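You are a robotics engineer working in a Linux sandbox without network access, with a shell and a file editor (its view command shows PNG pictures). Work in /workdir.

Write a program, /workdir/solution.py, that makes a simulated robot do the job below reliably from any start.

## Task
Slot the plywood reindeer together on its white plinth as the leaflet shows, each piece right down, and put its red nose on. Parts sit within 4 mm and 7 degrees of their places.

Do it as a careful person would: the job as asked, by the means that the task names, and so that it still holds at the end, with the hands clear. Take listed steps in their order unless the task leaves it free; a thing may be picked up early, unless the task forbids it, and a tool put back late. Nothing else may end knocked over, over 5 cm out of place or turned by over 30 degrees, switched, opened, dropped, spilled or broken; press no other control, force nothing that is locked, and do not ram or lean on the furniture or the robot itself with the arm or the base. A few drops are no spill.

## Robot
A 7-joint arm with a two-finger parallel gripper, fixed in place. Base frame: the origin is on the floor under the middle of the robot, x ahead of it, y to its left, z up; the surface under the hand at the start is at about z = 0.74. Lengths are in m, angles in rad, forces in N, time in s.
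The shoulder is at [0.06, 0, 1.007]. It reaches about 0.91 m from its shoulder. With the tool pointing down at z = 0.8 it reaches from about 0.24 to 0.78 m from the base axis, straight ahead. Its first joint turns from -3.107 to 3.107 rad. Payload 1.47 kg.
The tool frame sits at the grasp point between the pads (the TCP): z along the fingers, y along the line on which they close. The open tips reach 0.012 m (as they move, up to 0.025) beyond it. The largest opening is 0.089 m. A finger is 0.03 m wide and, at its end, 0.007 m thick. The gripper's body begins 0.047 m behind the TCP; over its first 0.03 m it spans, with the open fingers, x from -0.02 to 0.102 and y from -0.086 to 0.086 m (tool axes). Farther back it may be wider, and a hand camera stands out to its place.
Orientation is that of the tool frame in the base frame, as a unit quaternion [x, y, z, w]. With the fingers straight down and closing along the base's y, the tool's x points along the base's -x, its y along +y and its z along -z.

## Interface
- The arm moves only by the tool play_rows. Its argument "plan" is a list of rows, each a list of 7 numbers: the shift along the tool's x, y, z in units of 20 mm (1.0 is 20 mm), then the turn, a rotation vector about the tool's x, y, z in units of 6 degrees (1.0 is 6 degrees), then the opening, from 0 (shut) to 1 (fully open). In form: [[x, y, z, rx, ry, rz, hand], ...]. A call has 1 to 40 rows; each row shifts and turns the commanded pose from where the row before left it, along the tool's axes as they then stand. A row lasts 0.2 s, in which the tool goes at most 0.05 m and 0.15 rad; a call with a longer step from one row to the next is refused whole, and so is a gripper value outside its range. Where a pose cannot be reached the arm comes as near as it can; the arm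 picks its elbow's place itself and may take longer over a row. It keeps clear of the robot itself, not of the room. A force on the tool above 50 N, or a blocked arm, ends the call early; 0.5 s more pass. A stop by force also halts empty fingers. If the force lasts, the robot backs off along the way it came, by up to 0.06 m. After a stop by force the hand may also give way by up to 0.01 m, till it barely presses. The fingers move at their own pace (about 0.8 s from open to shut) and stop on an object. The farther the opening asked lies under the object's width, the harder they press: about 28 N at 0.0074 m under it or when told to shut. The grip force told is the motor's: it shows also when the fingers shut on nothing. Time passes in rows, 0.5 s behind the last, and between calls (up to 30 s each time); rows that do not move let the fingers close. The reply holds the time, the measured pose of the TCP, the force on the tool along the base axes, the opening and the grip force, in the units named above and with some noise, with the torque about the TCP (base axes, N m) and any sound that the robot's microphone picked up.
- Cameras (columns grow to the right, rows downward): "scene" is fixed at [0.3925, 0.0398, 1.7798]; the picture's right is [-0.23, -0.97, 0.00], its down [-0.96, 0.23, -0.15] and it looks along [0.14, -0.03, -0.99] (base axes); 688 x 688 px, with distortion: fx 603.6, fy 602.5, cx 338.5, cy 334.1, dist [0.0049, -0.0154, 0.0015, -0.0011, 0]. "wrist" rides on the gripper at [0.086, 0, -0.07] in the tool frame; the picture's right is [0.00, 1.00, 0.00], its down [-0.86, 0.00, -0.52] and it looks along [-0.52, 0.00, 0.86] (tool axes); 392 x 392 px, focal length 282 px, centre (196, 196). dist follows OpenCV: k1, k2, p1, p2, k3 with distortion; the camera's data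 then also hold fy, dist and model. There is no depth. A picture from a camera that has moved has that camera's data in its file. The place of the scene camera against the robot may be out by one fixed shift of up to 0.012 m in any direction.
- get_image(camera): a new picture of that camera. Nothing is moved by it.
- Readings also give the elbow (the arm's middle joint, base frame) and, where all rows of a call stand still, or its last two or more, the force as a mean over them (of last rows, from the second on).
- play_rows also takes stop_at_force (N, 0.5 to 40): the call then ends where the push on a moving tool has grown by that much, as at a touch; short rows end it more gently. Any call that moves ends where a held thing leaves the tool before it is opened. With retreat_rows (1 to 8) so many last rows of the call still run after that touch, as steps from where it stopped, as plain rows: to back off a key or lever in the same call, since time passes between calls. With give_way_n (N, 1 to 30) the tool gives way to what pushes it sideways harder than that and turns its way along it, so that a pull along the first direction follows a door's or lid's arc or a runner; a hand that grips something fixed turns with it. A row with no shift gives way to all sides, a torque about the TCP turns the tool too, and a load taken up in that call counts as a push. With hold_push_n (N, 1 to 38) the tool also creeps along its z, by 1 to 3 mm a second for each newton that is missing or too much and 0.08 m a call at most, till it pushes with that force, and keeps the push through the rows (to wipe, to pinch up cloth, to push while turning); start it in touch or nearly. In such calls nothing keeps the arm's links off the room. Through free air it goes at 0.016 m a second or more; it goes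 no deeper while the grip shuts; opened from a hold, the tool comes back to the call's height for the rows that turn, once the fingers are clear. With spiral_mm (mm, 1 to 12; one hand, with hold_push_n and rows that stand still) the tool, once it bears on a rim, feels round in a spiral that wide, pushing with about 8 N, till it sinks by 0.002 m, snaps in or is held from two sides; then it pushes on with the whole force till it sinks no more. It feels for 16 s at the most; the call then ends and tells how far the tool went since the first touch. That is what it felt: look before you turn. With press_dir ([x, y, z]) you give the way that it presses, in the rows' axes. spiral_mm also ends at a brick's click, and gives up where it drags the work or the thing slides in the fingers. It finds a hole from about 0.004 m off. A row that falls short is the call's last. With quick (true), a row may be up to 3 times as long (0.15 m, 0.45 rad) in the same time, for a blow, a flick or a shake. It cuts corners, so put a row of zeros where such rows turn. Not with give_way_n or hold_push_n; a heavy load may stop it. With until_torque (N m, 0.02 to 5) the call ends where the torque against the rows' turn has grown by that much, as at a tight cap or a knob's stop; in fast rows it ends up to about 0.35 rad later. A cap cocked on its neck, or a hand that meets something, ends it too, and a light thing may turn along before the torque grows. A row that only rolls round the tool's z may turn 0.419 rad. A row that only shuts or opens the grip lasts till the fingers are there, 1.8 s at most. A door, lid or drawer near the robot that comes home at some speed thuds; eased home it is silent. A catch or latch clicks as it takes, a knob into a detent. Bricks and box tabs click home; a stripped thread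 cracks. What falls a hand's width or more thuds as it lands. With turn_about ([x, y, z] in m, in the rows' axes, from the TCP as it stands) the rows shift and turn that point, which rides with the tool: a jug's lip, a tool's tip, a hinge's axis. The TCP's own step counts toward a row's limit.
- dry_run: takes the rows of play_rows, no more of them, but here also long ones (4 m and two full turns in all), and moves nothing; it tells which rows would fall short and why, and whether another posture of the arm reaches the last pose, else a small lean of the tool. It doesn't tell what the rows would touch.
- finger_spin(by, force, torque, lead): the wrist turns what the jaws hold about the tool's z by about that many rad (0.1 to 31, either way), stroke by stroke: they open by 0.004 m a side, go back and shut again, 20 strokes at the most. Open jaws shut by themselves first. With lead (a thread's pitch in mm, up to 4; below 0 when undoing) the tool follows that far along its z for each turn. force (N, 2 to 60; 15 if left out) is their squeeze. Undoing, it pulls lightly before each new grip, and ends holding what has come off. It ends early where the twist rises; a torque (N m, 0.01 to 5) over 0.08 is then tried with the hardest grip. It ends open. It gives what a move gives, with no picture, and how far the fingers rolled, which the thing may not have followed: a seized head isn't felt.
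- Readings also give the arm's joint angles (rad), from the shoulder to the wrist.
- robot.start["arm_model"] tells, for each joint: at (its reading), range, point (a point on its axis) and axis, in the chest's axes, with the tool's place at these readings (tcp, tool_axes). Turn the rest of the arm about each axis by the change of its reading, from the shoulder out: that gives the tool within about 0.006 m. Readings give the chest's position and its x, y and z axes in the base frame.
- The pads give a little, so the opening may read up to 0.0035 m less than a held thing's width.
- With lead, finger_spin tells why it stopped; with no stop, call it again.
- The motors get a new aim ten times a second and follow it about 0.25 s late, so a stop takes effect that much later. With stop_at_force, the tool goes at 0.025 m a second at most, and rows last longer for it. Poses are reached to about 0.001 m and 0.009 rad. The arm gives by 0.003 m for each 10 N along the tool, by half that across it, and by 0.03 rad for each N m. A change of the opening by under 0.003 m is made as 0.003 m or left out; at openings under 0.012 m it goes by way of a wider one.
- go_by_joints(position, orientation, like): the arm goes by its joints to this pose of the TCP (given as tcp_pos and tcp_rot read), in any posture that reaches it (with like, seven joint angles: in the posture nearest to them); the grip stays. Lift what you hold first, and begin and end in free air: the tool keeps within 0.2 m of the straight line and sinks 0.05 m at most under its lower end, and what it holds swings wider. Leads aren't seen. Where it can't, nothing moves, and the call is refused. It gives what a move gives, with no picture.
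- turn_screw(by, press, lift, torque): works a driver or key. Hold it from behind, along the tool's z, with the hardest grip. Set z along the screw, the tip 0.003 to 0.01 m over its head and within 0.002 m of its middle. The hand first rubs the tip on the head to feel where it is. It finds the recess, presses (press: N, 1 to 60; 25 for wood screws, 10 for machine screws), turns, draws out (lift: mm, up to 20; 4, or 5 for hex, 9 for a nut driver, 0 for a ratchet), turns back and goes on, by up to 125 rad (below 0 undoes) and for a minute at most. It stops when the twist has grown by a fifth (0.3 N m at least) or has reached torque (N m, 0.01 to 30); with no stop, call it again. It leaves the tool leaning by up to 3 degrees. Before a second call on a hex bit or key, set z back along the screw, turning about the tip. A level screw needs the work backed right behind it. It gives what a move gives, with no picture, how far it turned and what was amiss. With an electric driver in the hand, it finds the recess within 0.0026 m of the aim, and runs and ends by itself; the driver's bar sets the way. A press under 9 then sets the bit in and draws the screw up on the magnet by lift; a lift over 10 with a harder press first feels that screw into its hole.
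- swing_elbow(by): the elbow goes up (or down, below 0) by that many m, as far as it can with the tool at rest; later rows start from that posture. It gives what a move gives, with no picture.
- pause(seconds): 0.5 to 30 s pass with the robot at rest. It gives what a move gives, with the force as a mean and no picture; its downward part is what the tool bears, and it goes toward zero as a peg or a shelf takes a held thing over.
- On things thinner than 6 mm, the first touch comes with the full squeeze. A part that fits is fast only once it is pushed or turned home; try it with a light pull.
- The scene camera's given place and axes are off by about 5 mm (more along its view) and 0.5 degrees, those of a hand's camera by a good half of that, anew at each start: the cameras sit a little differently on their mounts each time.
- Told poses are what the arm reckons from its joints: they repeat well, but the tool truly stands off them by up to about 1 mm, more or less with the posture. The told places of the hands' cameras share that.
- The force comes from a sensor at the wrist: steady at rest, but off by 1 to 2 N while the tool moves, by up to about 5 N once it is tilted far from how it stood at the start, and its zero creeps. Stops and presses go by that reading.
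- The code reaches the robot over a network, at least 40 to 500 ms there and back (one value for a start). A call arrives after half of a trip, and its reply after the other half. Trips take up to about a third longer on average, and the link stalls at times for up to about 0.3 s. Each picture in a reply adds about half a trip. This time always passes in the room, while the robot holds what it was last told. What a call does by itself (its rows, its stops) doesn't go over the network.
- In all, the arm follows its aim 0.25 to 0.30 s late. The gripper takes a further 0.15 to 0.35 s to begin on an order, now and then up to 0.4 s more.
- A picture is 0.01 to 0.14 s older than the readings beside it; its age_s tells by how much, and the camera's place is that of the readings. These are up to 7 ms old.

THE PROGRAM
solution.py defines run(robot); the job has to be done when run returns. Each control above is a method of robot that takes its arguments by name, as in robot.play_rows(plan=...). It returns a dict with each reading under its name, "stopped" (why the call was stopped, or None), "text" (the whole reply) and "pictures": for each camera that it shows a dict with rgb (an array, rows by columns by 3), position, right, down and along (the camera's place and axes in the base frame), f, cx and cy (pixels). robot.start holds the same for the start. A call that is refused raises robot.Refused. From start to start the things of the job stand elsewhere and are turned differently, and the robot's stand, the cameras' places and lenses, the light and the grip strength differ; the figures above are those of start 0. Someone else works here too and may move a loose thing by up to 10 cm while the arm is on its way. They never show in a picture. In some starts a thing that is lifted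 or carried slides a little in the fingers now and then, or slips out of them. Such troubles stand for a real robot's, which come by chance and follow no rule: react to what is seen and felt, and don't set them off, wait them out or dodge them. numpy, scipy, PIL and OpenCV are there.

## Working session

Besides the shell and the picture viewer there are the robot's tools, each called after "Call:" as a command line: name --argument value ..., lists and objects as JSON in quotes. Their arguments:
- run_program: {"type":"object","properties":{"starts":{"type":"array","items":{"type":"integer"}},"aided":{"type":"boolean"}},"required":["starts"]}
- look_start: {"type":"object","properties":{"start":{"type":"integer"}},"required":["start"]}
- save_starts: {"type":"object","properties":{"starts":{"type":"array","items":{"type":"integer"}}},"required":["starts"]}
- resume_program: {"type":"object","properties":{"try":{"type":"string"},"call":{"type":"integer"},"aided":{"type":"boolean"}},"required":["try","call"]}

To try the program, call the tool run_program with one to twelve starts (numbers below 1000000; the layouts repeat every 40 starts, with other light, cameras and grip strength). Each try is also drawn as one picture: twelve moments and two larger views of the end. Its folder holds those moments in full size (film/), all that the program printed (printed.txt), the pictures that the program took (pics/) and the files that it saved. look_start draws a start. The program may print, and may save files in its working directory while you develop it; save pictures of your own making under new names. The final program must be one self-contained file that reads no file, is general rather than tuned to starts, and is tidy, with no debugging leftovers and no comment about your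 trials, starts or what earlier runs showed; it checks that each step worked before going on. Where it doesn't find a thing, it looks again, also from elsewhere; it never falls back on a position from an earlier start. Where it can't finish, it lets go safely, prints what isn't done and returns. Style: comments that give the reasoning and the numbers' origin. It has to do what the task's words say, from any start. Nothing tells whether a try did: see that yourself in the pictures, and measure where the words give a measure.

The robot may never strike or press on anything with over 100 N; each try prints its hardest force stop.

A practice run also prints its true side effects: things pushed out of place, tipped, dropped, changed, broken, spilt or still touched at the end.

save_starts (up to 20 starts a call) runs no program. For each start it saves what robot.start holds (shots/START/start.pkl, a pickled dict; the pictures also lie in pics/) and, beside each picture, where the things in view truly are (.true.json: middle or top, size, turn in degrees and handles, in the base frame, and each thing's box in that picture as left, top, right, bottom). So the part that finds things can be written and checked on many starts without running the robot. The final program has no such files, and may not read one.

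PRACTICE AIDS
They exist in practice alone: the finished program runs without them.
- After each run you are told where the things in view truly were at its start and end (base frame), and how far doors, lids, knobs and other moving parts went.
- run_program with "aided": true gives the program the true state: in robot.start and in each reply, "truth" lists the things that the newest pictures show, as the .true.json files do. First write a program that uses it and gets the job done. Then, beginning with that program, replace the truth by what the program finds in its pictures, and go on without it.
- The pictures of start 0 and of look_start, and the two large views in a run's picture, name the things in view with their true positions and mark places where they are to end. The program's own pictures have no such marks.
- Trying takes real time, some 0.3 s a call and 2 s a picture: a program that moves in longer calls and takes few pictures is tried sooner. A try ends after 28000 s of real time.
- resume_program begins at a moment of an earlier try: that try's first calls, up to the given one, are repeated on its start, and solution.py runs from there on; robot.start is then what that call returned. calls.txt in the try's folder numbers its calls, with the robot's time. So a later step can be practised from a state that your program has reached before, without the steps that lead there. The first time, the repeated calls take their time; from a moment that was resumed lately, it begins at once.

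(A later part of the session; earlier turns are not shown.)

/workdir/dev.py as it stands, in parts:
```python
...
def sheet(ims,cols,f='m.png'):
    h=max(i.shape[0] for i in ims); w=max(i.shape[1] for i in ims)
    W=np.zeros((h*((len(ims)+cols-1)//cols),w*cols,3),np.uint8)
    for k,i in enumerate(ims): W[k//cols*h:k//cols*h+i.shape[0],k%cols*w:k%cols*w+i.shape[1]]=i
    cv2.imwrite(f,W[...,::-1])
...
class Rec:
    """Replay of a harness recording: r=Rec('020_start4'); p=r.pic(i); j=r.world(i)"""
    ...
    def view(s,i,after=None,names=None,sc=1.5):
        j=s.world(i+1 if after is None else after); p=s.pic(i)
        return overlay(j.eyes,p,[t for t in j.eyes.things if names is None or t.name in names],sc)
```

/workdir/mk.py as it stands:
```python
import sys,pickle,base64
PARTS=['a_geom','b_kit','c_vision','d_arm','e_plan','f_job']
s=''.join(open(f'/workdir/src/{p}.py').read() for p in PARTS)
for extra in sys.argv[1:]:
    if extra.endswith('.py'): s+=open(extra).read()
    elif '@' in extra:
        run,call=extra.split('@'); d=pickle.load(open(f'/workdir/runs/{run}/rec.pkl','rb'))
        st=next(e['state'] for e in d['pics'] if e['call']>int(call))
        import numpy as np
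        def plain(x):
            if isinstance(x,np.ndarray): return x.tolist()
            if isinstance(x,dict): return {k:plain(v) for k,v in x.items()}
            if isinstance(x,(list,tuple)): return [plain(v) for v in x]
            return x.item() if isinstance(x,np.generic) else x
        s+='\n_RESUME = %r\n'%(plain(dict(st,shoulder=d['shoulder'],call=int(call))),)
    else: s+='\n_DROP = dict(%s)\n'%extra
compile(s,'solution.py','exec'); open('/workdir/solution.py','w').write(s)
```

```bash
cd /workdir && cat src/e_plan.py
```

```text
# --------------------------------------------------------------------------------------------------
# Planning: where the hand has room, how to take a piece, and where to put it
# --------------------------------------------------------------------------------------------------

# The hand behind the fingers, as boxes in the tool frame: palm, body, a block opposite the camera,
# the camera, its bracket, and the wrist. Measured in scene pictures, with 3 mm added all round.
HAND = np.array([((-25, 25), (-53, 53), (-90, -46)), ((-40, 40), (-53, 53), (-163, -87)),
                 ((-61, -27), (-23, 23), (-138, -82)), ((69, 120), (-20, 20), (-108, -65)),
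                 ((34, 93), (-9, 9), (-143, -82)), ((-51, 51), (-51, 51), (-293, -157))])
GAP = 9.0  # how much wider than a piece the fingers open; more would not fit beside its neighbours
STANDOFF = 40.0  # the straight way to and from a grip, about the length of the pads
LIFT = 25.0  # the straight way up from where a piece lies; rails and pegs are 12 mm high at most
HOVER = 40.0  # a carried piece comes no nearer to its slot at speed, since it may have slid down


@dataclass(eq=False)
class Grip:
    pose: np.ndarray  # the tool's, in the piece's frame
    width: float
    cost: float = 0  # all costs are counted in degrees of lean that would be as unwelcome
    hold: tuple = ()  # the same for grips that take the piece at the same place


@dataclass
class Transfer:
    grip: Grip
    target: np.ndarray  # the piece's pose at the end
    short: float  # how far over that it is let go
    seats: bool  # whether the target is its seat


def hand_limits(opening, margin, sweep=0.0):
    """Lower and upper corners of the hand's boxes, grown by margin and backward by sweep."""
    limits = np.vstack([finger_limits(opening), HAND]) + [-margin, margin]
    return limits[..., 0] - [0, 0, sweep], limits[..., 1]


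def any_inside(points, low, high):
    near = points[((points > low.min(0)) & (points < high.max(0))).all(1)][:, None]
    return ((near > low) & (near < high)).all(2).any()


def pinch(width, lean, depth):
    """The tool's pose for a pinch at the origin of a frame whose z points down and whose y is the
    closing line. The pads' lowest corner is depth under the origin, and the strip of the pads that
    is level with the origin is centred on it."""
    pad = apply(pose(y=-lean), lattice(np.linspace(-15, 15, 31), [0], np.linspace(-25, 0, 26)))
    down = depth - pad[:, 2].max()
    middle = pad[abs(pad[:, 2] + down) < 3, 0].mean()
    return pose((-middle, 0, down), y=-lean) @ pose((0, 0, -fingertip(width)))


# Near the table the hand can lean 60 degrees with the camera on top, and 30 with it underneath.
LEANS = (0, -15, 15, -22, 22, -30, 30, -45, -60)


@cache
def plate_grips(piece):
    """Grips by the faces, from any side; and by the edges, which can turn a lying piece upright."""
    # Each face grip is turned about a point of the pads, 10 mm behind the tips.
    hands = [pose(y=turn) @ hand_pose((0, 0, fingertip(PLY) - 10), yaw)
             for turn, yaw in lattice(np.arange(-180, 180, 10), (0, 180))]
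    holds = [(x, z + 10, 6 * rank) for rank, (x, z) in enumerate(FACE_HOLDS[piece.kind])]
    holds += [(x, z, 80) for x, y, z in piece.patches[0][::2] if y < 0]  # at need, anywhere
    grips = [Grip(pose((x, 0, z)) @ T, PLY, cost, (x, z)) for x, z, cost in holds for T in hands]
    for rank, (x, z, direction, width, play) in enumerate(EDGE_HOLDS[piece.kind]):
        # The tips stop 1.5 or 3 mm short of the far face, which may lie on the table.
        pinches = [(pinch(width, lean, PLY / 2 - short), 40 + 10 * rank + 8 * short)
                   for lean in LEANS for short in (1.5, 3)]
        for face, flip, shift in lattice((-90, 90), (0, 180), spaced(-play, play, 4)):
            frame = pose((x, 0, z), y=-direction, x=face, z=90 + flip) @ pose((shift, 0, 0))
            grips += [Grip(frame @ T, width, cost + 2 * abs(shift), (x, z, direction))
                      for T, cost in pinches]
    return grips


def ball_grips(piece):
    """Grips from all round. A pad on the flat, which spans 36 degrees round the axis, would turn
    the nose in the fingers; so the closing line should keep 50 degrees off the axis."""
    width, grips = 2 * NOSE.radius, []
    for yaw, lean in lattice(np.arange(0, 360, 15), LEANS):
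        frame = inv(piece.pose) @ hand_pose(piece.place, yaw, lean)
        on_flat = abs(frame[2, 1]) > np.cos(np.radians(50))
        for x, depth in BALL_HOLDS:
            T = frame @ pose((x, 0, depth - fingertip(width)))
            cost = 1.5 * abs(x) + 6 * (7 - depth) + 200 * on_flat
            grips.append(Grip(T, width, cost, (yaw % 180,)))
    return grips


def rough_grips(piece):
    """For a plate that is caught in an odd attitude: the hand comes from above and closes on any
    part that it can get round. The pads then turn the plate in line with them."""
    grips, attitudes = [], lattice(np.arange(0, 360, 20), (0, -25, 25))
    for hold, (yaw, lean) in product(piece.patches[0][::3], attitudes):
        point = apply(piece.pose, hold)
        T = inv(piece.pose) @ hand_pose(point, yaw, lean) @ pose((0, 0, 4 - fingertip(PLY)))
        x, y, z = apply(inv(T), piece.skin).T
        y = y[(abs(x) < 16) & (z < fingertip(PLY))]  # what lies between the pads
        if PLY < np.ptp(y) < 35:
            cost = 2 * np.ptp(y) + 0.5 * norm((point - piece.place)[:2])
            centred = T @ pose((0, (y.min() + y.max()) / 2, 0))
            grips.append(Grip(centred, np.ptp(y), cost, tuple(hold)))
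    return grips


class Space:
    """The free space among the known things, with one of them left out."""

    def __init__(self, board, plinth, things, shoulder, at_need=False):
        cloud = np.vstack([apply(thing.pose, thing.skin) for thing in (board, *things)])
        self.cloud = cloud[np.argsort(cloud[:, 2])]
        self.tree = cKDTree(self.cloud, balanced_tree=False, compact_nodes=False)
        self.board, self.plinth, self.shoulder, self.at_need = board, plinth, shoulder, at_need
        self.table = board.pose[2, 3] - BOARD_THICKNESS

    def heights(self, points):
        """How high the points are over what lies under them: the table, the board or the plinth."""
        heights = points[:, 2] - self.table
        for slab in (self.board, self.plinth):
            local = apply(inv(slab.pose), points)
            over = (abs(local[:, :2]) < slab.shapes[0].high).all(1)
            heights = np.where(over, local[:, 2], heights)
        return heights

    def gaps(self, points, most):
        """How near each point is to anything, up to most."""
        gaps, _ = self.tree.query(points, distance_upper_bound=most)
        return np.minimum(gaps, np.minimum(points[:, 2] - self.table, most))

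    def gap(self, points, most):
        return self.gaps(points, most).min()

    def bears(self, piece):
        """Whether the piece could rest where it is thought to be, neither sunk in nor afloat,
        allowing for the error of pictures from afar."""
        points = apply(piece.pose, piece.skin)
        return (self.heights(points) < -5).mean() < 0.15 and self.gap(points, 15) < 15

    def posture(self, T):
        """With the elbow up: the elbow, the wrist joint, how much reach is left, and the wrist's
        bend and roll. From the arm's model: the links are 298 and 351 mm long, the forearm's axis
        is 12.75 degrees off its link, and the wrist joint is 247 behind and 76 beside the TCP."""
        def across(v, axis):
            return unit(v - dot(v, axis)[..., None] * axis)

        z = T[..., :3, 2]
        point = T[..., :3, 3] - 247 * z - self.shoulder
        forearm = unit(unit(point) - 0.5 * UP)
        for _ in range(3):
            wrist = point - 76 * across(forearm, z)
            span = norm(wrist, axis=-1, keepdims=True)
            line, above = unit(wrist), across(UP, unit(wrist))
            angle = np.arccos(np.clip((351 ** 2 + span ** 2 - 298 ** 2) / (2 * 351 * span), -1, 1))
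            slope = angle + np.radians(12.75)
            forearm = np.cos(slope) * line - np.sin(slope) * above
        elbow = wrist + 351 * (np.sin(angle) * above - np.cos(angle) * line)
        reach, bend = 298 + 351 - span[..., 0], angle_between(forearm, z)
        roll = angle_between(across(z, forearm), -across(line + above, forearm))
        return elbow + self.shoulder, wrist + self.shoulder, reach, bend, roll

    def strain(self, T):
        """How awkward a pose is, in degrees of lean. It is infinite where the arm would be nearly
        stretched out or folded up; and, unless there is need, where the wrist is nearly straight
        or rolled far, since the elbow then has to swing wide for a small move."""
        _, _, reach, bend, roll = self.posture(T)
        swing, spin = swing_and_spin(T)
        awkward, total = 60 if self.at_need else np.inf, 0.05 * abs(spin)
        # For each measure: where it begins to matter, its limit, and the cost there and beyond.
        for value, easy, limit, cost, beyond in ((reach, 32, 6, 45, np.inf),
                                                 (reach, 440, 510, 45, np.inf),
                                                 (bend, 35, 15, 50, awkward),
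                                                 (roll, 75, 120, 45, awkward),
                                                 (abs(spin), 120, 160, 40, np.inf),
                                                 (norm(swing, axis=-1), 0, 95, 57, np.inf)):
            share = ramp(value, easy, limit)
            total = total + np.where(share < 1, share * cost, beyond)
        return total

    def clear(self, T, opening, margin, sweep=0.0):
        """Whether hand and forearm stay margin away from everything, and over this table."""
        low, high = hand_limits(opening, margin, sweep)
        corners = apply(T, np.where(lattice(*[(0, 1)] * 3)[:, None], high, low).reshape(-1, 3))
        lowest = corners[:, 2].min()
        # With the elbow out of place, the wrist joint may hang under a leaning hand.
        hanging = T[2, 3] - 247 * T[2, 2] - 76 * norm(T[:2, 2]) - 60
        aside = abs(apply(inv(self.board.pose), corners)[:, 0]).max()
        if min(lowest, hanging) < self.table or aside > TABLE_END:
            return False
        points = self.cloud[np.searchsorted(self.cloud[:, 2], lowest):]
        if any_inside(apply(inv(T), points), low, high):
            return False
        # The wrist joint's housing is up to 75 mm thick from its middle, the forearm less.
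        elbow, wrist, *_ = self.posture(T)
        return self.gap(np.linspace(wrist, elbow, 7)[:5], 110) > 75 + margin

    def within_reach(self, T):
        """The pose, drawn in toward the shoulder as far as is needed."""
        while self.posture(T)[2] < 15:
            T = pose(10 * unit(self.shoulder - T[:3, 3]) * [1, 1, 0]) @ T
        return T

    def gate(self, T, opening):
        """The pose drawn back along the fingers till the hand is 8 mm clear of everything, or as
        far as it has room to. Between there and T the hand moves straight and slowly."""
        for back in range(10, 160, 10):
            farther = T @ pose((0, 0, -10))
            enough = self.clear(T, opening, 8) or not self.clear(farther, opening, 0)
            if (enough and back > STANDOFF) or self.posture(farther)[2] < 3:
                break
            T = farther
        return T

    def route(self, start, goal, opening, load=None):
        """The lowest way, up, across and down, that keeps 25 mm from everything once it is away
        from its ends, or less if it must; None if there is none. load: a held piece's points in
        the tool frame."""
        def passable(T):
            away = min(norm(T[:3, 3] - start[:3, 3]) - 6, norm(T[:3, 3] - goal[:3, 3]))
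            margin = np.clip(0.5 * away, -3, most)
            return (self.posture(T)[2] > 2 and self.clear(T, opening, margin)
                    and (load is None or margin <= 0 or self.gap(apply(T, load), margin) == margin))

        def free(a, b):
            path = between(a, b, 12)  # tried in a scattered order, which finds a hindrance sooner
            return all(passable(T) for first in range(5) for T in path[first::5])

        def corner(end, height):
            """Straight over an end if that can be reached from it, else off to one side."""
            slants = np.array([(0, 0, 1), (0, -0.4, 1), (0, 0.4, 1), (-0.4, 0, 1), (0.4, 0, 1)])
            shifts = slants * (height - end[2, 3])
            corners = (self.within_reach(pose(shift) @ end) for shift in shifts)
            return next((T for T in corners if free(end, T)), None)

        def through(*stops):
            """Each leg ends with two rows at rest, or the lagging arm would cut the corner."""
            step = 1.5 * most + 5 if load is None else most + 5
            return [T for a, b in zip(stops, stops[1:]) for T in (*between(a, b, step), b, b)][:-2]

        top = max(start[2, 3], goal[2, 3])
        for most in (25, 12, 5, 2):
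            if free(start, goal):
                return through(start, goal)
            for height in np.arange(top, max(top + 1, self.table + 400), 30):
                a, b = corner(start, height), corner(goal, height)
                if a is not None and b is not None and free(a, b):
                    return through(start, a, b, goal)
        return None


class Planner:
    """Lists ways to move one piece nearer to its seat, the best first."""

    def __init__(self, piece, space, failed=()):
        """failed: holds that are not to be used."""
        self.piece, self.space, self.failed = piece, space, failed
        self.grips = plate_grips(piece) if piece.flat else ball_grips(piece)
        self.seats = piece.parent.pose @ piece.seat @ piece.twins
        self.fits, self.takes = {}, {}

    def slides(self, way, most):
        """Shifts along way, 5 mm apart, as far as the piece goes without running into anything.
        One that is stuck in a slot seems a little sunk in already; that may not get worse."""
        def sunk(shift):
            return (self.space.gaps(core + shift, 2) < 2).sum()

        core = apply(self.piece.pose, self.piece.core)
        limit, shifts = 1.5 * sunk(0) + 1, np.outer(range(5, most + 1, 5), way)
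        return [shifts[0], *takewhile(lambda shift: sunk(shift) <= limit, shifts[1:])]

    @cached_property
    def lift(self):
        """The shift that gets the piece 6 mm clear of everything, or as clear as can be: straight
        up, which is a long way if it is stuck in a slot, or else aslant from under an overhang."""
        skin, options = apply(self.piece.pose, self.piece.skin), []
        for way in unit(np.vstack([UP, circle(0.6, 12) + UP, circle(3, 12) + UP])):
            options += [(self.space.gap(skin + shift, 6), -abs(norm(shift) - LIFT), shift)
                        for shift in self.slides(way, 75)]
            gap, _, shift = max(options, key=lambda option: option[:2])
            if gap == 6:
                break
        return shift

    def sorted_grips(self, grips, *places):
        """(cost, grip, places) for each pick of one pose from each stack of places, the cheapest
        first. Each 20 mm that the piece has to go count as a degree of lean."""
        if not grips:
            return
        poses, costs = np.array([g.pose for g in grips]), np.array([g.cost for g in grips], float)
        for stack in places:
            strains = self.space.strain((stack[None] @ poses[:, None]).reshape(-1, 4, 4))
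            strains = strains.reshape(len(grips), *[1] * (costs.ndim - 1), -1)
            far = norm(apply(stack, self.piece.middle) - self.piece.place, axis=1)
            costs = costs[..., None] + strains + far / 20
        for flat in np.argsort(costs, None)[:np.isfinite(costs).sum()]:
            index, *picks = np.unravel_index(flat, costs.shape)
            if self.fits_hand(grips[index]):
                picked = (stack[pick] for stack, pick in zip(places, picks))
                yield costs.flat[flat], grips[index], *picked

    def fits_hand(self, grip):
        """Whether the open hand gets round the piece without touching it."""
        if grip not in self.fits:
            points = apply(inv(grip.pose), self.piece.skin)
            self.fits[grip] = not any_inside(points, *hand_limits(grip.width + GAP, 1.0, STANDOFF))
        return self.fits[grip] or self.piece.held

    def can_take(self, grip, place, lift):
        """Whether the hand has room to come in, close, and lift the piece from place. The margins
        are as small as the error of a close look, and the hand goes in with a light touch."""
        key, T, clear = (grip, place.tobytes()), place @ grip.pose, self.space.clear
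        if key not in self.takes:
            self.takes[key] = (grip.hold not in self.failed
                               and clear(T, grip.width, 0.6)
                               and clear(T, grip.width + GAP, 0.6, STANDOFF)
                               and clear(pose(lift) @ T, grip.width, 1.0)
                               and self.space.strain(T @ pose((0, 0, -STANDOFF))) < np.inf)
        return self.takes[key]

    def shortfall(self, grip, target, seats):
        """How far over target the hand must let go to have room; None if that is too far. In a
        slot, the piece slides the rest of the way if it is 9 mm in. Elsewhere it may drop 8 mm,
        unless it would topple or roll away; or farther, if it is in the hand already."""
        def has_room(height):
            T = raised(target @ grip.pose, height)
            return clear(T, grip.width, margin) and clear(T, grip.width + GAP, margin, STANDOFF)

        clear, margin = self.space.clear, 1.2 if seats else 0.6
        drop = LIFT if self.piece.held else 8 if self.piece.flat and target[2, 2] < 0.99 else 0
        most, top = (self.piece.travel - 9, self.piece.travel + HOVER) if seats else (drop, LIFT)
        above = [raised(target @ grip.pose, height) for height in spaced(most, top, 12)]
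        if not (has_room(most) and self.space.strain(above[-1]) < np.inf
                and all(clear(T, grip.width, margin) for T in above)):
            return None
        return next(height for height in spaced(0, most, 2) if has_room(height))

    def resting(self, attitude):
        """Poses of the piece on the bare table, 85 mm before the board. It leans as it does in the
        given pose, and is turned about the upright in steps of 15 degrees."""
        spots = lattice((-300, -150, 0, 150, 300), [-235], [-BOARD_THICKNESS])
        turns = twisted([(*spot, 0, 0, yaw) for spot in apply(self.space.board.pose, spots)
                         for yaw in range(0, 360, 15)])
        foot = apply(attitude, self.piece.middle)
        foot[2] = apply(attitude, self.piece.skin)[:, 2].min()
        return turns @ pose(-foot) @ attitude

    def transfers(self):
        """To its seat if that can be done; else into a better attitude; else just into the open."""
        def usable(grips):
            return [grip for _, grip, _ in self.sorted_grips(grips, here[None])
                    if self.can_take(grip, here, self.lift)]

        here = self.piece.pose
        # The nose goes onto its peg only from an upright stand, where its axis is known exactly.
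        # Caught up on the reindeer, it may lean by more than the pictures show.
        low = self.space.heights(self.piece.place[None])[0] < 3 * NOSE.radius
        if self.piece.flat or (low and angle_between(here[:3, 2], UP) < 10):
            yield from self.ways_to_seat(here[None])
        takes = usable(self.grips)
        if takes and self.piece.flat:
            yield from self.ways_to_lay_out(takes[:300])
        elif takes:
            yield from self.ways_to_right(takes)
        yield from self.ways_to_set_down(takes, here)
        if self.piece.flat and abs(here[2, 1]) < 0.97:  # more than 14 degrees off lying flat
            yield from self.ways_to_set_down(usable(rough_grips(self.piece)), here)

    def ways_to_seat(self, here):
        """Each millimetre that the piece is left to slide by itself counts 1.2 degrees of lean."""
        found = []
        for cost, grip, place, seat in self.sorted_grips(self.grips, here, self.seats):
            takeable = self.can_take(grip, place, self.lift)
            short = self.shortfall(grip, seat, True) if takeable else None
            if short is not None:
                found.append((cost + 1.2 * short, Transfer(grip, seat, short, True)))
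                found.sort(key=lambda way: way[0])
            while found and found[0][0] <= cost:
                yield found.pop(0)[1]
        yield from (transfer for _, transfer in found)

    def ways_to_lay_out(self, takes):
        """A plate is put in the open, turned so that it can go on from there: stood up, to be taken
        to its seat by the faces; or laid flat, to be seated or stood up by the edges."""
        stands = self.resting(pose())
        flats = np.vstack([self.resting(pose(x=face)) for face in (-90, 90)])
        faces = [grip for grip in self.grips if grip.width == PLY]
        edges = [grip for grip in self.grips if grip.width > PLY]
        for rests, grips, ends in ((stands, faces, self.seats), (flats, edges, self.seats),
                                   (flats, edges, stands[::7])):
            onward, tried = [], set()  # the best grips for going on, and the rests that suit them
            for _, grip, end in self.sorted_grips(grips, ends):
                if (len(onward) < 30 and grip not in onward
                        and self.shortfall(grip, end, ends is self.seats) is not None):
                    onward.append(grip)
            for _, grip, rest in self.sorted_grips(onward, rests):
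                if rest.tobytes() not in tried and self.can_take(grip, rest, LIFT * UP):
                    tried.add(rest.tobytes())
                    yield from islice(self.ways_to_rest(takes, rest[None]), 2)

    def ways_to_right(self, takes):
        """The nose is set down as near upright as the hand can turn it: within 30 degrees it
        rights itself, else the next transfer goes on from where it settles."""
        options = []
        for grip, lean in product(takes, LEANS):
            hand = hand_pose((0, 0, 0), 0, lean)
            turn = hand @ inv(grip.pose)
            pads = apply(hand, [(x, 0, fingertip(grip.width)) for x in (-15, 15)])
            if pads[:, 2].min() > apply(turn, self.piece.skin)[:, 2].min() + 1:
                effort = self.space.strain(self.piece.pose @ grip.pose) + 0.6 * abs(lean)
                tilt = max(angle_between(turn[:3, 2], UP), 8)
                options.append((3 * tilt + effort + grip.cost, grip, turn))
        for _, grip, turn in sorted(options, key=lambda option: option[0])[:60]:
            yield from islice(self.ways_to_rest([grip], self.resting(turn)), 1)

    def ways_to_set_down(self, grips, place):
        """The piece is moved into the open as it is, to settle there as it will. But a plate that
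        could stay standing on a wrong edge is leant over, so that it comes to lie flat."""
        choices = [self.resting(place)]
        if self.piece.flat and place[2, 2] < 0.98 and abs(place[2, 1]) < 0.5:
            leans = np.array([40, -40]) - np.degrees(np.arcsin(place[2, 1]))
            turns = twisted(np.outer(leans, np.r_[0, 0, 0, unit(np.cross(place[:3, 1], UP))]))
            choices.insert(0, np.vstack([self.resting(turn @ place) for turn in turns]))
        for rests, grip in product(choices, grips):
            yield from islice(self.ways_to_rest([grip], rests), 2)

    def ways_to_rest(self, grips, rests):
        """Those rests where the hand has room and the piece is 10 mm clear of other things."""
        for _, grip, rest in self.sorted_grips(grips, rests):
            short = self.shortfall(grip, rest, False)
            skin = apply(raised(rest, 12), self.piece.skin)
            if short is not None and self.space.gap(skin, 10) == 10:
                yield Transfer(grip, rest, short, False)

    def shoves(self):
        """Level shifts that would give the piece more room, the best first: beside it, where the
        open fingers need 25 mm, and overhead."""
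        def room(shift):
            points = skin[::5] + shift
            beside = np.minimum(walls.query(points, distance_upper_bound=25)[0], 25).mean()
            return 2 * beside + sum(self.space.gaps(points + height * UP, height).mean()
                                    for height in (15, 35, 70))

        skin, cloud = apply(self.piece.pose, self.piece.skin), self.space.cloud
        walls = cKDTree(cloud[cloud[:, 2] > skin[:, 2].min() + PLY / 2])
        shifts = [shift for way in circle(1, 16) for shift in self.slides(way, 60)[2:]]
        gains = np.array([room(shift) - room(0) - norm(shift) / 10 for shift in shifts])
        return [shifts[index] for index in np.argsort(-gains) if gains[index] > 0]

    def shut_hands(self, spots):
        """Poses of the shut hand with its lowest corner at any of the spots, the easiest first."""
        hands = np.array([pose(spot) @ hand_pose((0, 0, 0), yaw, lean)
                          @ pose((-15 * np.sign(lean), 0, -fingertip(0)))
                          for spot in spots for yaw in range(0, 360, 30)
                          for lean in (0, -30, 30, -45, -60)]).reshape(-1, 4, 4)
        strains = self.space.strain(hands) if len(hands) else []
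        return hands[np.argsort(strains)[:np.isfinite(strains).sum()]]

    def pushes(self):
        """Where no grip has room, the shut fingers move the piece toward the open. They push it
        from behind, 2 mm over the floor or over a bar; or else they drag it by its top face, which
        they grip better than the floor does. Gives the tool's poses before and after, and whether
        it drags."""
        def clear(T):
            return self.space.clear(T, 0, 0.8, STANDOFF)

        def behind(hand, shift):
            while any_inside(apply(inv(hand), skin), *hand_limits(0, 2, STANDOFF)):
                hand = pose(-3 * unit(shift)) @ hand
            return hand

        piece, (points, areas) = self.piece, self.piece.patches
        skin = apply(piece.pose, piece.skin)
        foot = np.r_[piece.place[:2], skin[:, 2].min()]
        beside = [hand for height in (2, 11.5) if height < 0.7 * np.ptp(skin[:, 2])
                  for hand in self.shut_hands([foot + height * UP])]
        face = points[unit(areas)[:, 1] * piece.pose[2, 1] * piece.flat > 0.95]
        on_top = list(filter(clear, self.shut_hands(apply(piece.pose, face[::3]))))
        for shift, (hands, drags) in product(self.shoves(), ((beside, False), (on_top, True))):
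            for hand in hands:
                start = hand if drags else behind(hand, shift)
                end = pose(shift + 3 * unit(shift)) @ start
                if all(map(clear, (start, end, *between(start, end, 8)))):
                    yield start, end, drags
```

```bash
cd /workdir && python3 mk.py 048_start205@194 "stop='antlers'" harness.py && grep -n "_RESUME =\|_DROP =" solution.py | cut -c1-120
```

```text
2163:_RESUME = {'things': {'board': [[[-0.0019220765077029068, 0.9999981527950007, -5.337148318779566e-06, 639.169439795
2165:_DROP = dict(stop='antlers')
2170:_DROP = globals().get('_DROP', {})
```

Call:
resume_program --try "047_start205" --call 234 --aided true

```text
start 205: the program ran to its end; ended at 1076 s after 294 calls; force stops 0; side effects: none; picture: runs/049_start205/film.png
truly, at the start (base frame, m): pair of reindeer legs middle [0.567, 0.385, 0.8], turned -90.0 degrees; pair of reindeer legs middle [0.567, 0.325, 0.8], turned -90.0 degrees; reindeer body middle [0.697, 0.312, 0.812], turned -90.0 degrees; reindeer saddle middle [0.567, -0.195, 0.772], turned -90.0 degrees; reindeer ears middle [0.567, -0.26, 0.764], turned -90.0 degrees; reindeer antlers middle [0.567, -0.13, 0.794], turned -90.0 degrees; reindeer nose middle [0.687, -0.165, 0.766], turned -90.0 degrees; reindeer plinth middle [0.582, 0.06, 0.762], turned -90.0 degrees; reindeer work board middle [0.637, 0.06, 0.752], turned -90.0 degrees
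truly, at the end (base frame, m): pair of reindeer legs middle [0.581, 0.103, 0.814], turned -91.0 degrees; pair of reindeer legs middle [0.581, 0.013, 0.814], turned -90.0 degrees; reindeer body middle [0.581, 0.035, 0.884], turned -90.0 degrees; reindeer saddle middle [0.581, 0.066, 0.865], turned -91.0 degrees; reindeer ears middle [0.581, -0.002, 0.94], turned -90.0 degrees; reindeer antlers middle [0.581, -0.026, 0.967], turned 90.0 degrees; reindeer nose middle [0.687, -0.166, 0.766], turned -90.0 degrees; reindeer plinth middle [0.581, 0.058, 0.762], turned -90.0 degrees; reindeer work board middle [0.637, 0.059, 0.752], turned -90.0 degrees
Setback: cannot find the antlers
Setback: cannot find the antlers
Setback: cannot find the antlers
Setback: cannot find the antlers
Setback: cannot find the antlers
Setback: cannot find the antlers
Not done. Not in place: nose
```

```bash
cd /workdir && cut -c1-230 runs/049_start205/log.txt | head -220
```

```text
 481.6 c194 look_round()
 488.3 c198   grip(88.80) -> None  88.4
 517.5 c218  survey() -> [#0 #1 #2 #3 #4 #5]  
 517.5 c218  fit plinth+++++ [#0 #1 #2 #3 #4 #5] 0.87 moved[-1.  -1.   1.2  0.3  0.3  0.4]
 517.5 c218  fit body [#0 #1 #2 #3 #4 #5] 0.90 moved[-0.2  0.1  0.  -0.1 -0.1  0. ]
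 517.5 c218  fit body [#0 #1 #2 #3 #4 #5] 0.91 moved[-0.1 -0.  -0.2 -0.  -0.1 -0. ]
 517.5 c218  fit front legs [#0 #1 #2 #3 #4 #5] 0.96 moved[ 0.   0.  -0.8 -0.2  0.2 -0.5]
 517.5 c218  fit hind legs [#0 #1 #2 #3 #4 #5] 0.95 moved[ 0.7 -0.3 -0.4  0.3 -0.3 -0.6]
 517.5 c218  fit antlers [#0 #1 #2 #3 #4 #5] 0.18 moved[-0.6 -0.5 -0.5 -0.1 -0.2 -0.5]
 517.5 c218  search(antlers, [#0 #1 #2 #3 #4 #5]) -> 0.74 (5.2s) antlers: [ 589.2 -131.1  788.5] yaw-179.8 tilt57.0 err[ 0.2 -0.1  2.5] T:yaw-90.0 tilt57
 517.5 c218  fit saddle [#0 #1 #2 #3 #4 #5] 0.98 moved[-0.7 -0.  -0.3 -0.5 -0.  -0.1]
 517.5 c218  fit ears [#0 #1 #2 #3 #4 #5] 0.87 moved[-0.  -0.6  0.1 -0.2 -0.   0. ]
 517.5 c218  fit nose [#0 #1 #2 #3 #4 #5] 1.00 moved[-0.4 -0.6  0.5  0.  -0.   0. ]
 517.5 c218 locate(antlers)
 537.9 c224  look_at(antlers, 2) -> [#6 #7]  
 537.9 c224  fit antlers [#6 #7] 0.76 moved[-0.8 -1.  -2.1  0.  -0.4 -0.8]
 537.9 c224 locate -> None  antlers: [ 588.4 -132.1  786.5] yaw178.6 tilt57.4 err[-0.6 -1.1  0.5] T:yaw-90.0 tilt57
 537.9 c224 is_seated(antlers) -> False  
 537.9 c225 choose(antlers) -> <SEAT grip(w9 c6 tip[17.   0.  33.3] z[-5.  0. -9.]) to [552.  -27.  977.8] spin3 lean30>  
 537.9 c225 take(antlers, grip(w9 c6 tip[17.   0.  33.3] z[-5.  0. -9.]), [ 0.  0. 25.])
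 541.4 c226  grip(18.00) -> None  18.3
 548.4 c229  fit antlers [#8] 0.82 moved[-0.2  0.7  0.1  0.  -0.1  0.6]
 554.6 c231  guarded False off [ 0.1 -0.1 -0.7] [0.3 0.1 0.2]
 556.2 c232  grip(0) -> None  8.7
 556.2 c233  fit antlers [#9] 0.72 moved[-0.   0.1 -0.  -0.1  0.  -0. ]
 559.0 c234 take -> True  
 559.0 c235  fit antlers [#10] 0.64 moved[-0.  -0.1 -0.  -0.1  0.  -0. ]
 559.0 c235 track(antlers) -> #10  slid[-0.  -0.1 -0. ] [-0.1  0.  -0. ] antlers*: [ 588.5 -131.6  811.6] yaw179.6 tilt57.5 err[-0.5 -0.6  0.6] T:yaw-90.0 tilt57
 559.0 c235 fit antlers [#10] 0.68 moved[ 0.  -0.  -0.  -0.1  0.  -0. ]
 571.4 c238 insert(antlers, <SEAT grip(w9 c6 tip[17.   0.  33.3] z[-5.  0. -9.]) to [552.  -27.  977.8] spin3 lean30>)
 571.4 c239  !stopped stopped in row 9: the force on the tool changed by as much as was asked; the commanded pos [0.  0.1 0.9]
 574.0 c239  guarded True off [ 0.4 -0.8  3.8] [0.  0.1 0.9]
 574.0 c240   fit antlers [#11] 0.18 moved[ 0.  -0.5  0.   0.2 -0.   0.2]
 574.0 c240  track(antlers) -> #11  slid[ 0.  -0.5  0. ] [ 0.2 -0.   0.2] antlers*: [ 583.1  -26.3 1008.2] yaw-179.8 tilt0.9 err[-29.9  -0.3  35.2] T:yaw-90.0 tilt20
 574.0 c240  fit plinth+++++ [#11] 0.75 moved[ 0.3 -1.   0.6 -0.1  0.1  0.2]
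 574.0 c240  fit body [#11] 0.94 moved[-0.2  0.2 -0.  -0.7  0.1 -0.1]
 574.0 c241  !stopped stopped in row 3: the force on the tool changed by as much as was asked; the commanded pos [ 0.  -0.2  0.8]
 576.3 c241  guarded True off [0.7 0.1 7.6] [ 0.  -0.2  0.8]
 576.3 c242  !stopped stopped in row 3: the force on the tool changed by as much as was asked; the commanded pos [0.1 0.  0.9]
 577.9 c242  guarded True off [ 1.1 -0.3 37.1] [0.1 0.  0.9]
 579.7 c244   fit antlers [#12] 0.22 moved[ 0.  -0.5  0.   0.2 -0.1  0.3]
 579.7 c244  track(antlers) -> #12  slid[ 0.  -0.5  0. ] [ 0.2 -0.1  0.3] antlers*: [ 584.1  -28.4 1016.7] yaw-180.0 tilt0.5 err[-29.9   0.6  34.7] T:yaw-90.0 tilt19
 579.7 c244  fit plinth+++++ [#12] 0.80 moved[-0.1  0.1 -0.3  0.2 -0.1 -0.6]
 579.7 c244  fit body [#12] 0.79 moved[ 0.1 -0.1 -0.   0.4  0.   0.1]
 582.6 c245  guarded False off [-0.3 -0.  -0.5] [ 0.6  0.2 -0.1]
 585.9 c246  guarded False off [0.2 1.  0.1] [0.8 0.3 0. ]
 585.9 c246  release(antlers, [580.9 -27.4 923.4] spin101 lean180)
 587.3 c247   grip(17.70) -> None  18.0
 590.2 c248 locate(antlers)
 599.1 c251   grip(88.80) -> None  88.7
 606.3 c255  look_at(antlers, 2) -> [#13 #14]  
 606.3 c255  fit plinth+++++ [#13 #14] 0.90 moved[-0.2  0.3 -0.8 -0.3  0.1 -0.2]
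 606.3 c255  fit body [#13 #14] 0.88 moved[ 0.  -0.  -0.3  0.2  0.2 -0.1]
 606.3 c255  fit antlers [#13 #14] 0.08 moved[-0.8 -2.9  1.6 -0.3 -2.9 -0.3]
 606.3 c255  search(antlers, [#13 #14]) -> 0.00 (1.4s) antlers: [579.8 -30.4 970.3] yaw179.4 tilt2.8 err[-202.2    3.6  174.3] T:yaw-91.0 tilt124
 635.0 c268  look_at(antlers, 4) -> [#15 #16 #17 #18]  
 635.0 c268  fit plinth+++++ [#15 #16 #17 #18] 0.89 moved[-0.7  0.3 -0.6 -0.1 -0.   0. ]
 635.0 c268  fit body [#15 #16 #17 #18] 0.90 moved[-0.  -0.4 -0.2  0.1 -0.2  0.1]
 635.0 c268  fit antlers [#15 #16 #17 #18] 0.05 moved[-0.1  0.5  0.6 -1.9 -2.5  3.1]
 635.0 c268  search(antlers, [#15 #16 #17 #18]) -> 0.00 (3.3s) antlers: [579.6 -29.8 970.9] yaw-177.4 tilt5.8 err[-202.4    4.2  174.9] T:yaw-91.0 tilt124
 635.0 c268 locate RAISED Setback('cannot find the antlers')
 642.6 c269 look_round()
 648.0 c272   grip(88.80) -> None  88.7
 675.6 c292  survey() -> [#19 #20 #21 #22 #23 #24]  
 675.6 c292  fit plinth+++++ [#19 #20 #21 #22 #23 #24] 0.88 moved[ 1.1  0.1  1.   0.2  0.  -0.1]
 675.6 c292  fit body [#19 #20 #21 #22 #23 #24] 0.88 moved[ 0.1 -0.   0.1  0.1 -0.   0.1]
 675.6 c292  fit body [#19 #20 #21 #22 #23 #24] 0.88 moved[-0.  -0.   0.4  0.  -0.  -0. ]
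 675.6 c292  fit front legs [#19 #20 #21 #22 #23 #24] 0.93 moved[-0.2  0.2 -1.2 -0.1  0.2 -0.1]
 675.6 c292  fit hind legs [#19 #20 #21 #22 #23 #24] 0.94 moved[ 0.2 -0.3 -0.9  0.2 -0.2 -0.4]
 675.6 c292  search(antlers, [#19 #20 #21 #22 #23 #24]) -> 0.58 (4.8s) antlers: [775.6 -35.  795.3] yaw178.1 tilt0.1 err[-6.4 -1.  -0.7] T:yaw-91.0 tilt124
 675.6 c292  fit saddle [#19 #20 #21 #22 #23 #24] 0.96 moved[-0.6 -0.1 -0.1 -0.5  0.1 -0.1]
 675.6 c292  fit ears [#19 #20 #21 #22 #23 #24] 0.89 moved[-0.2 -0.3 -0.  -0.8  0.1 -0.5]
 675.6 c292  fit nose [#19 #20 #21 #22 #23 #24] 0.99 moved[-0.2 -0.7  0.3  0.  -0.   0. ]
 675.6 c292 locate(antlers)
 701.9 c299  look_at(antlers, 2) -> [#25 #26]  
 701.9 c299  fit antlers [#25 #26] 0.23 moved[ 0.1  1.4  1.1  0.8  0.3 -1.5]
 701.9 c299  search(antlers, [#25 #26]) -> 0.25 (2.1s) antlers: [748.9 -33.9 807.1] yaw-81.4 tilt146.3 err[-33.1   0.1  11.1] T:yaw-91.0 tilt124
 729.8 c312  look_at(antlers, 4) -> [#27 #28 #29 #30]  
 729.8 c312  fit antlers [#27 #28 #29 #30] 0.25 moved[-0.1 -0.4  0.5 -2.9 -0.3 -0.7]
 729.8 c312  search(antlers, [#27 #28 #29 #30]) -> 0.29 (3.7s) antlers: [778.4 -34.3 799.8] yaw0.1 tilt128.2 err[-3.6 -0.3  3.8] T:yaw-91.0 tilt124
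 729.8 c312 locate RAISED Setback('cannot find the antlers')
 736.6 c313 look_round()
 744.8 c317   grip(88.80) -> None  88.7
 772.1 c337  survey() -> [#31 #32 #33 #34 #35 #36]  
 772.1 c337  fit plinth+++++ [#31 #32 #33 #34 #35 #36] 0.88 moved[ 0.1 -0.1  0.2  0.   0.  -0.1]
 772.1 c337  fit body [#31 #32 #33 #34 #35 #36] 0.91 moved[-0.   0.1  0.  -0.  -0.   0. ]
 772.1 c337  fit body [#31 #32 #33 #34 #35 #36] 0.91 moved[-0.   0.   0.1 -0.  -0.  -0. ]
 772.1 c337  fit front legs [#31 #32 #33 #34 #35 #36] 0.91 moved[-0.3  0.2 -0.9 -0.2  0.1  0.1]
 772.1 c337  fit hind legs [#31 #32 #33 #34 #35 #36] 0.92 moved[ 0.  -0.4 -0.4  0.3 -0.2 -0.7]
 772.1 c337  search(antlers, [#31 #32 #33 #34 #35 #36]) -> 0.51 (4.9s) antlers: [779.8 -34.9 798.5] yaw-179.3 tilt118.7 err[-2.2 -0.9  2.5] T:yaw-91.0 tilt124
 772.1 c337  fit saddle [#31 #32 #33 #34 #35 #36] 0.98 moved[-0.7 -0.2 -0.2 -0.2  0.4  0.1]
 772.1 c337  fit ears [#31 #32 #33 #34 #35 #36] 0.89 moved[-0.2 -0.1 -0.2 -0.2 -0.  -0.4]
 772.1 c337  fit nose [#31 #32 #33 #34 #35 #36] 1.00 moved[-0.3 -0.6  0.4  0.  -0.   0. ]
 772.1 c337 locate(antlers)
 772.1 c337 locate RAISED Setback('cannot find the antlers')
 772.1 c337 look_round()
 782.6 c340   grip(88.80) -> None  88.7
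 810.0 c360  survey() -> [#37 #38 #39 #40 #41 #42]  
 810.0 c360  fit plinth+++++ [#37 #38 #39 #40 #41 #42] 0.87 moved[ 0.1 -0.1  0.2  0.   0.  -0.1]
 810.0 c360  fit body [#37 #38 #39 #40 #41 #42] 0.90 moved[ 0.1 -0.   0.1 -0.  -0.   0.1]
 810.0 c360  fit body [#37 #38 #39 #40 #41 #42] 0.90 moved[-0.  -0.   0.1  0.  -0.  -0. ]
 810.0 c360  fit front legs [#37 #38 #39 #40 #41 #42] 0.92 moved[-0.1  0.2 -1.4 -0.2  0.1 -0.1]
 810.0 c360  fit hind legs [#37 #38 #39 #40 #41 #42] 0.95 moved[ 0.1 -0.3 -1.1  0.3 -0.3 -0.3]
 810.0 c360  search(antlers, [#37 #38 #39 #40 #41 #42]) -> 0.42 (4.9s) antlers: [777.1 -35.1 792.7] yaw-178.0 tilt105.7 err[-4.9 -1.1 -3.3] T:yaw-91.0 tilt124
 810.0 c360  fit saddle [#37 #38 #39 #40 #41 #42] 0.97 moved[-0.6 -0.  -0.4 -0.5  0.1  0.1]
 810.0 c360  fit ears [#37 #38 #39 #40 #41 #42] 0.95 moved[-0.1 -0.2 -0.  -0.7 -0.  -0.4]
 810.0 c360  fit nose [#37 #38 #39 #40 #41 #42] 1.00 moved[-0.3 -0.7  0.5  0.  -0.   0. ]
 810.0 c360 locate(antlers)
 810.0 c360 locate RAISED Setback('cannot find the antlers')
 810.0 c360 look_round()
 820.5 c363   grip(88.80) -> None  88.7
 847.8 c383  survey() -> [#43 #44 #45 #46 #47 #48]  
 847.8 c383  fit plinth+++++ [#43 #44 #45 #46 #47 #48] 0.86 moved[ 0.  -0.1 -0.1  0.1 -0.  -0. ]
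 847.8 c383  fit body [#43 #44 #45 #46 #47 #48] 0.91 moved[ 0.   0.  -0.1 -0.  -0.  -0. ]
 847.8 c383  fit body [#43 #44 #45 #46 #47 #48] 0.90 moved[ 0.  -0.  -0.3 -0.  -0.  -0. ]
 847.8 c383  fit front legs [#43 #44 #45 #46 #47 #48] 0.92 moved[-0.2  0.2 -1.2 -0.1  0.2  0.1]
 847.8 c383  fit hind legs [#43 #44 #45 #46 #47 #48] 0.91 moved[-0.1 -0.2 -0.4  0.3 -0.2 -0.4]
 847.8 c383  search(antlers, [#43 #44 #45 #46 #47 #48]) -> 0.41 (5.0s) antlers: [773.6 -36.  795.8] yaw178.3 tilt0.3 err[-8.4 -2.  -0.2] T:yaw-91.0 tilt124
 847.8 c383  fit saddle [#43 #44 #45 #46 #47 #48] 0.99 moved[-0.7  0.1 -0.2 -0.4  0.1  0.3]
 847.8 c383  fit ears [#43 #44 #45 #46 #47 #48] 0.91 moved[ 0.2  0.   0.  -0.2  0.1 -0.3]
 847.8 c383  fit nose [#43 #44 #45 #46 #47 #48] 1.00 moved[-0.3 -0.8  0.6  0.  -0.   0. ]
 847.8 c383 locate(antlers)
 847.8 c383 locate RAISED Setback('cannot find the antlers')
 847.8 c383 look_round()
 859.2 c386   grip(88.80) -> None  88.7
 887.3 c406  survey() -> [#49 #50 #51 #52 #53 #54]  
 887.3 c406  fit plinth+++++ [#49 #50 #51 #52 #53 #54] 0.84 moved[-0.2  0.  -0.  -0.1 -0.  -0. ]
 887.3 c406  fit body [#49 #50 #51 #52 #53 #54] 0.89 moved[ 0.1 -0.1  0.   0.  -0.   0.1]
 887.3 c406  fit body [#49 #50 #51 #52 #53 #54] 0.90 moved[-0.  -0.   0.2  0.  -0.   0. ]
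 887.3 c406  fit front legs [#49 #50 #51 #52 #53 #54] 0.93 moved[-0.1  0.3 -1.1 -0.1  0.1 -0. ]
 887.3 c406  fit hind legs [#49 #50 #51 #52 #53 #54] 0.95 moved[ 0.1 -0.3 -1.   0.3 -0.1 -0.2]
 887.3 c406  search(antlers, [#49 #50 #51 #52 #53 #54]) -> 0.58 (4.8s) antlers: [774.9 -35.  797.4] yaw178.2 tilt0.1 err[-7.1 -1.   1.4] T:yaw-91.0 tilt124
 887.3 c406  fit saddle [#49 #50 #51 #52 #53 #54] 0.96 moved[-0.6  0.  -0.1 -0.3 -0.3  0.2]
 887.3 c406  fit ears [#49 #50 #51 #52 #53 #54] 0.90 moved[ 0.2 -0.1 -0.1 -0.8  0.2 -0.4]
 887.3 c406  fit nose [#49 #50 #51 #52 #53 #54] 1.00 moved[-0.2 -0.8  0.5  0.  -0.   0. ]
 887.3 c406 locate(antlers)
 913.7 c413  look_at(antlers, 2) -> [#55 #56]  
 913.7 c413  fit antlers [#55 #56] 0.18 moved[ 0.1  0.8 -0.3 -2.2  0.4  1.2]
 913.7 c413  search(antlers, [#55 #56]) -> 0.16 (1.8s) antlers: [762.4 -31.2 793.8] yaw-124.3 tilt90.0 err[-19.6   2.8  -2.2] T:yaw-91.0 tilt124
 934.1 c425  look_at(antlers, 4) -> [#57 #58 #59 #60]  
 934.1 c425  fit antlers [#57 #58 #59 #60] 0.23 moved[ 1.2  0.  -1.1  1.3 -0.1 -2. ]
 934.1 c425  search(antlers, [#57 #58 #59 #60]) -> 0.52 (3.8s) antlers: [782.  -34.4 797.6] yaw0.5 tilt125.0 err[ 0.  -0.4  1.6] T:yaw-91.0 tilt124
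 934.1 c425 locate RAISED Setback('cannot find the antlers')
 941.1 c426 look_round()
 950.1 c430   grip(88.80) -> None  88.7
 977.7 c450  survey() -> [#61 #62 #63 #64 #65 #66]  
 977.7 c450  fit plinth+++++ [#61 #62 #63 #64 #65 #66] 0.90 moved[ 0.1 -0.1  0.2  0.  -0.  -0.1]
 977.7 c450  fit body [#61 #62 #63 #64 #65 #66] 0.90 moved[ 0.   0.1 -0.1 -0.1  0.  -0. ]
 977.7 c450  fit body [#61 #62 #63 #64 #65 #66] 0.90 moved[ 0.   0.  -0.2 -0.   0.  -0. ]
 977.7 c450  fit front legs [#61 #62 #63 #64 #65 #66] 0.91 moved[-0.1  0.2 -1.3 -0.2  0.2  0.1]
 977.7 c450  fit hind legs [#61 #62 #63 #64 #65 #66] 0.92 moved[-0.  -0.3 -0.5  0.3 -0.3 -0.4]
 977.7 c450  search(antlers, [#61 #62 #63 #64 #65 #66]) -> 0.70 (4.9s) antlers: [783.1 -35.4 798.6] yaw179.0 tilt123.3 err[ 1.1 -1.4  2.6] T:yaw-91.0 tilt124
 977.7 c450  fit saddle [#61 #62 #63 #64 #65 #66] 0.98 moved[-0.7 -0.  -0.3 -0.2  0.2  0.1]
 977.7 c450  fit ears [#61 #62 #63 #64 #65 #66] 0.88 moved[ 0.2 -0.  -0.  -0.2  0.1 -0.2]
 977.7 c450  fit nose [#61 #62 #63 #64 #65 #66] 1.00 moved[-0.3 -0.7  0.4  0.  -0.   0. ]
 977.7 c450 locate(antlers)
1004.1 c457  look_at(antlers, 2) -> [#67 #68]  
1004.1 c457  fit antlers [#67 #68] 0.71 moved[-0.6 -0.1 -1.8 -0.  -0.1  0.1]
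1004.1 c457 locate -> None  antlers: [782.4 -35.6 796.8] yaw178.8 tilt123.4 err[ 0.4 -1.6  0.8] T:yaw-91.0 tilt124
1004.1 c457 is_seated(antlers) -> False  
1004.1 c458 choose(antlers) -> <SEAT grip(w47 c92 tip[22.3 -4.5 64.7] z[-5.  9. -2.]) to [548.1  -2.5 992.2] spin47 lean79>  
1004.1 c458 take(antlers, grip(w47 c92 tip[22.3 -4.5 64.7] z[-5.  9. -2.]), [ 0.  0. 25.])
1006.8 c459  grip(56.00) -> None  55.7
1018.8 c463  fit antlers [#69] 0.61 moved[-0.  -0.5 -0.6  0.  -0.2  0.2]
1025.0 c465  guarded False off [0.4 0.2 0.1] [ 0.7 -0.1  0.2]
1027.0 c466  grip(0) -> None  48.1
1027.0 c467  fit antlers [#70] 0.53 moved[ 0.6  0.3 -0.8  0.2  0.4 -0.3]
1029.8 c468 take -> True  
1029.8 c469  fit antlers [#71] 0.65 moved[-0.   0.  -0.1 -0.1  0.1  0.1]
1029.8 c469 track(antlers) -> #71  slid[-0.   0.  -0.1] [-0.1  0.1  0.1] antlers*: [782.6 -36.9 820.9] yaw178.8 tilt123.0 err[-0.4 -2.9 -0.1] T:yaw-91.0 tilt123
1029.8 c469 fit antlers [#71] 0.65 moved[ 0.  -0.  -0.  -0.   0.   0.1]
1042.9 c472 insert(antlers, <SEAT grip(w47 c92 tip[22.3 -4.5 64.7] z[-5.  9. -2.]) to [548.1  -2.5 992.2] spin47 lean79>)
1045.6 c473  guarded False off [-0.1 -0.2 -0.2] [0.5 0.2 0.2]
1045.6 c474   fit antlers [#72] 0.06 moved[-0.3 -0.2 -1.  -0.2 -0.2  0.4]
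1045.6 c474  track(antlers) -> #72  slid[-0.3 -0.2 -1. ] [-0.2 -0.2  0.4] antlers*: [ 579.6  -26.3 1003.3] yaw179.7 tilt0.2 err[ 2.6  1.7 -3.7] T:yaw90.0 tilt3
1045.6 c474  fit plinth+++++ [#72] 0.37 moved[-0.2  0.3 -1.5  0.   0.  -0.1]
1045.6 c474  fit body [#72] 0.90 moved[-0.1  0.9 -0.3  0.1  0.   0.2]
1048.3 c475  guarded False off [0.2 0.1 1. ] [0.2 0.2 0.2]
1051.0 c476  guarded False off [-0.2  0.1 -0.3] [0.4 0.5 0.2]
1051.0 c476  release(antlers, [580.9 -26.2 921.4] spin18 lean180)
1052.4 c477   grip(57.10) -> None  56.8
1054.5 c478 locate(antlers)
1062.1 c481   grip(88.80) -> None  88.7
1069.3 c485  look_at(antlers, 2) -> [#73 #74]  
1069.3 c485  fit plinth+++++ [#73 #74] 0.83 moved[-0.2 -0.2  0.3 -0.1  0.1  0.1]
1069.3 c485  fit body [#73 #74] 0.84 moved[-0.  -0.5 -0.1 -0.   0.1 -0.2]
1069.3 c485  fit antlers [#73 #74] 0.84 moved[ 0.6 -0.7  0.9  0.1 -0.3 -0.1]
1069.3 c485 locate -> None (1.1s) antlers: [581.1 -26.9 967.7] yaw179.5 tilt0.2 err[ 0.1 -0.9  0.7] T:yaw90.0 tilt0
1069.3 c485 is_seated(antlers) -> True  
1069.3 c485 finish()
1075.9 c488 END cpu 82
```

```bash
cd /workdir && cat > t58.py <<'E'
from dev import *
r=Rec('049_start205')
ims=[r.view(i,names=['antlers'],sc=1.3) for i in (9,10,11,12,70,71,72)]
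ims+= [r.view(i,names=['antlers'],sc=1.3) for i in (25,26,27,28,29)]
sheet(ims,4)
E
python3 t58.py
```

```text
(no output)
```

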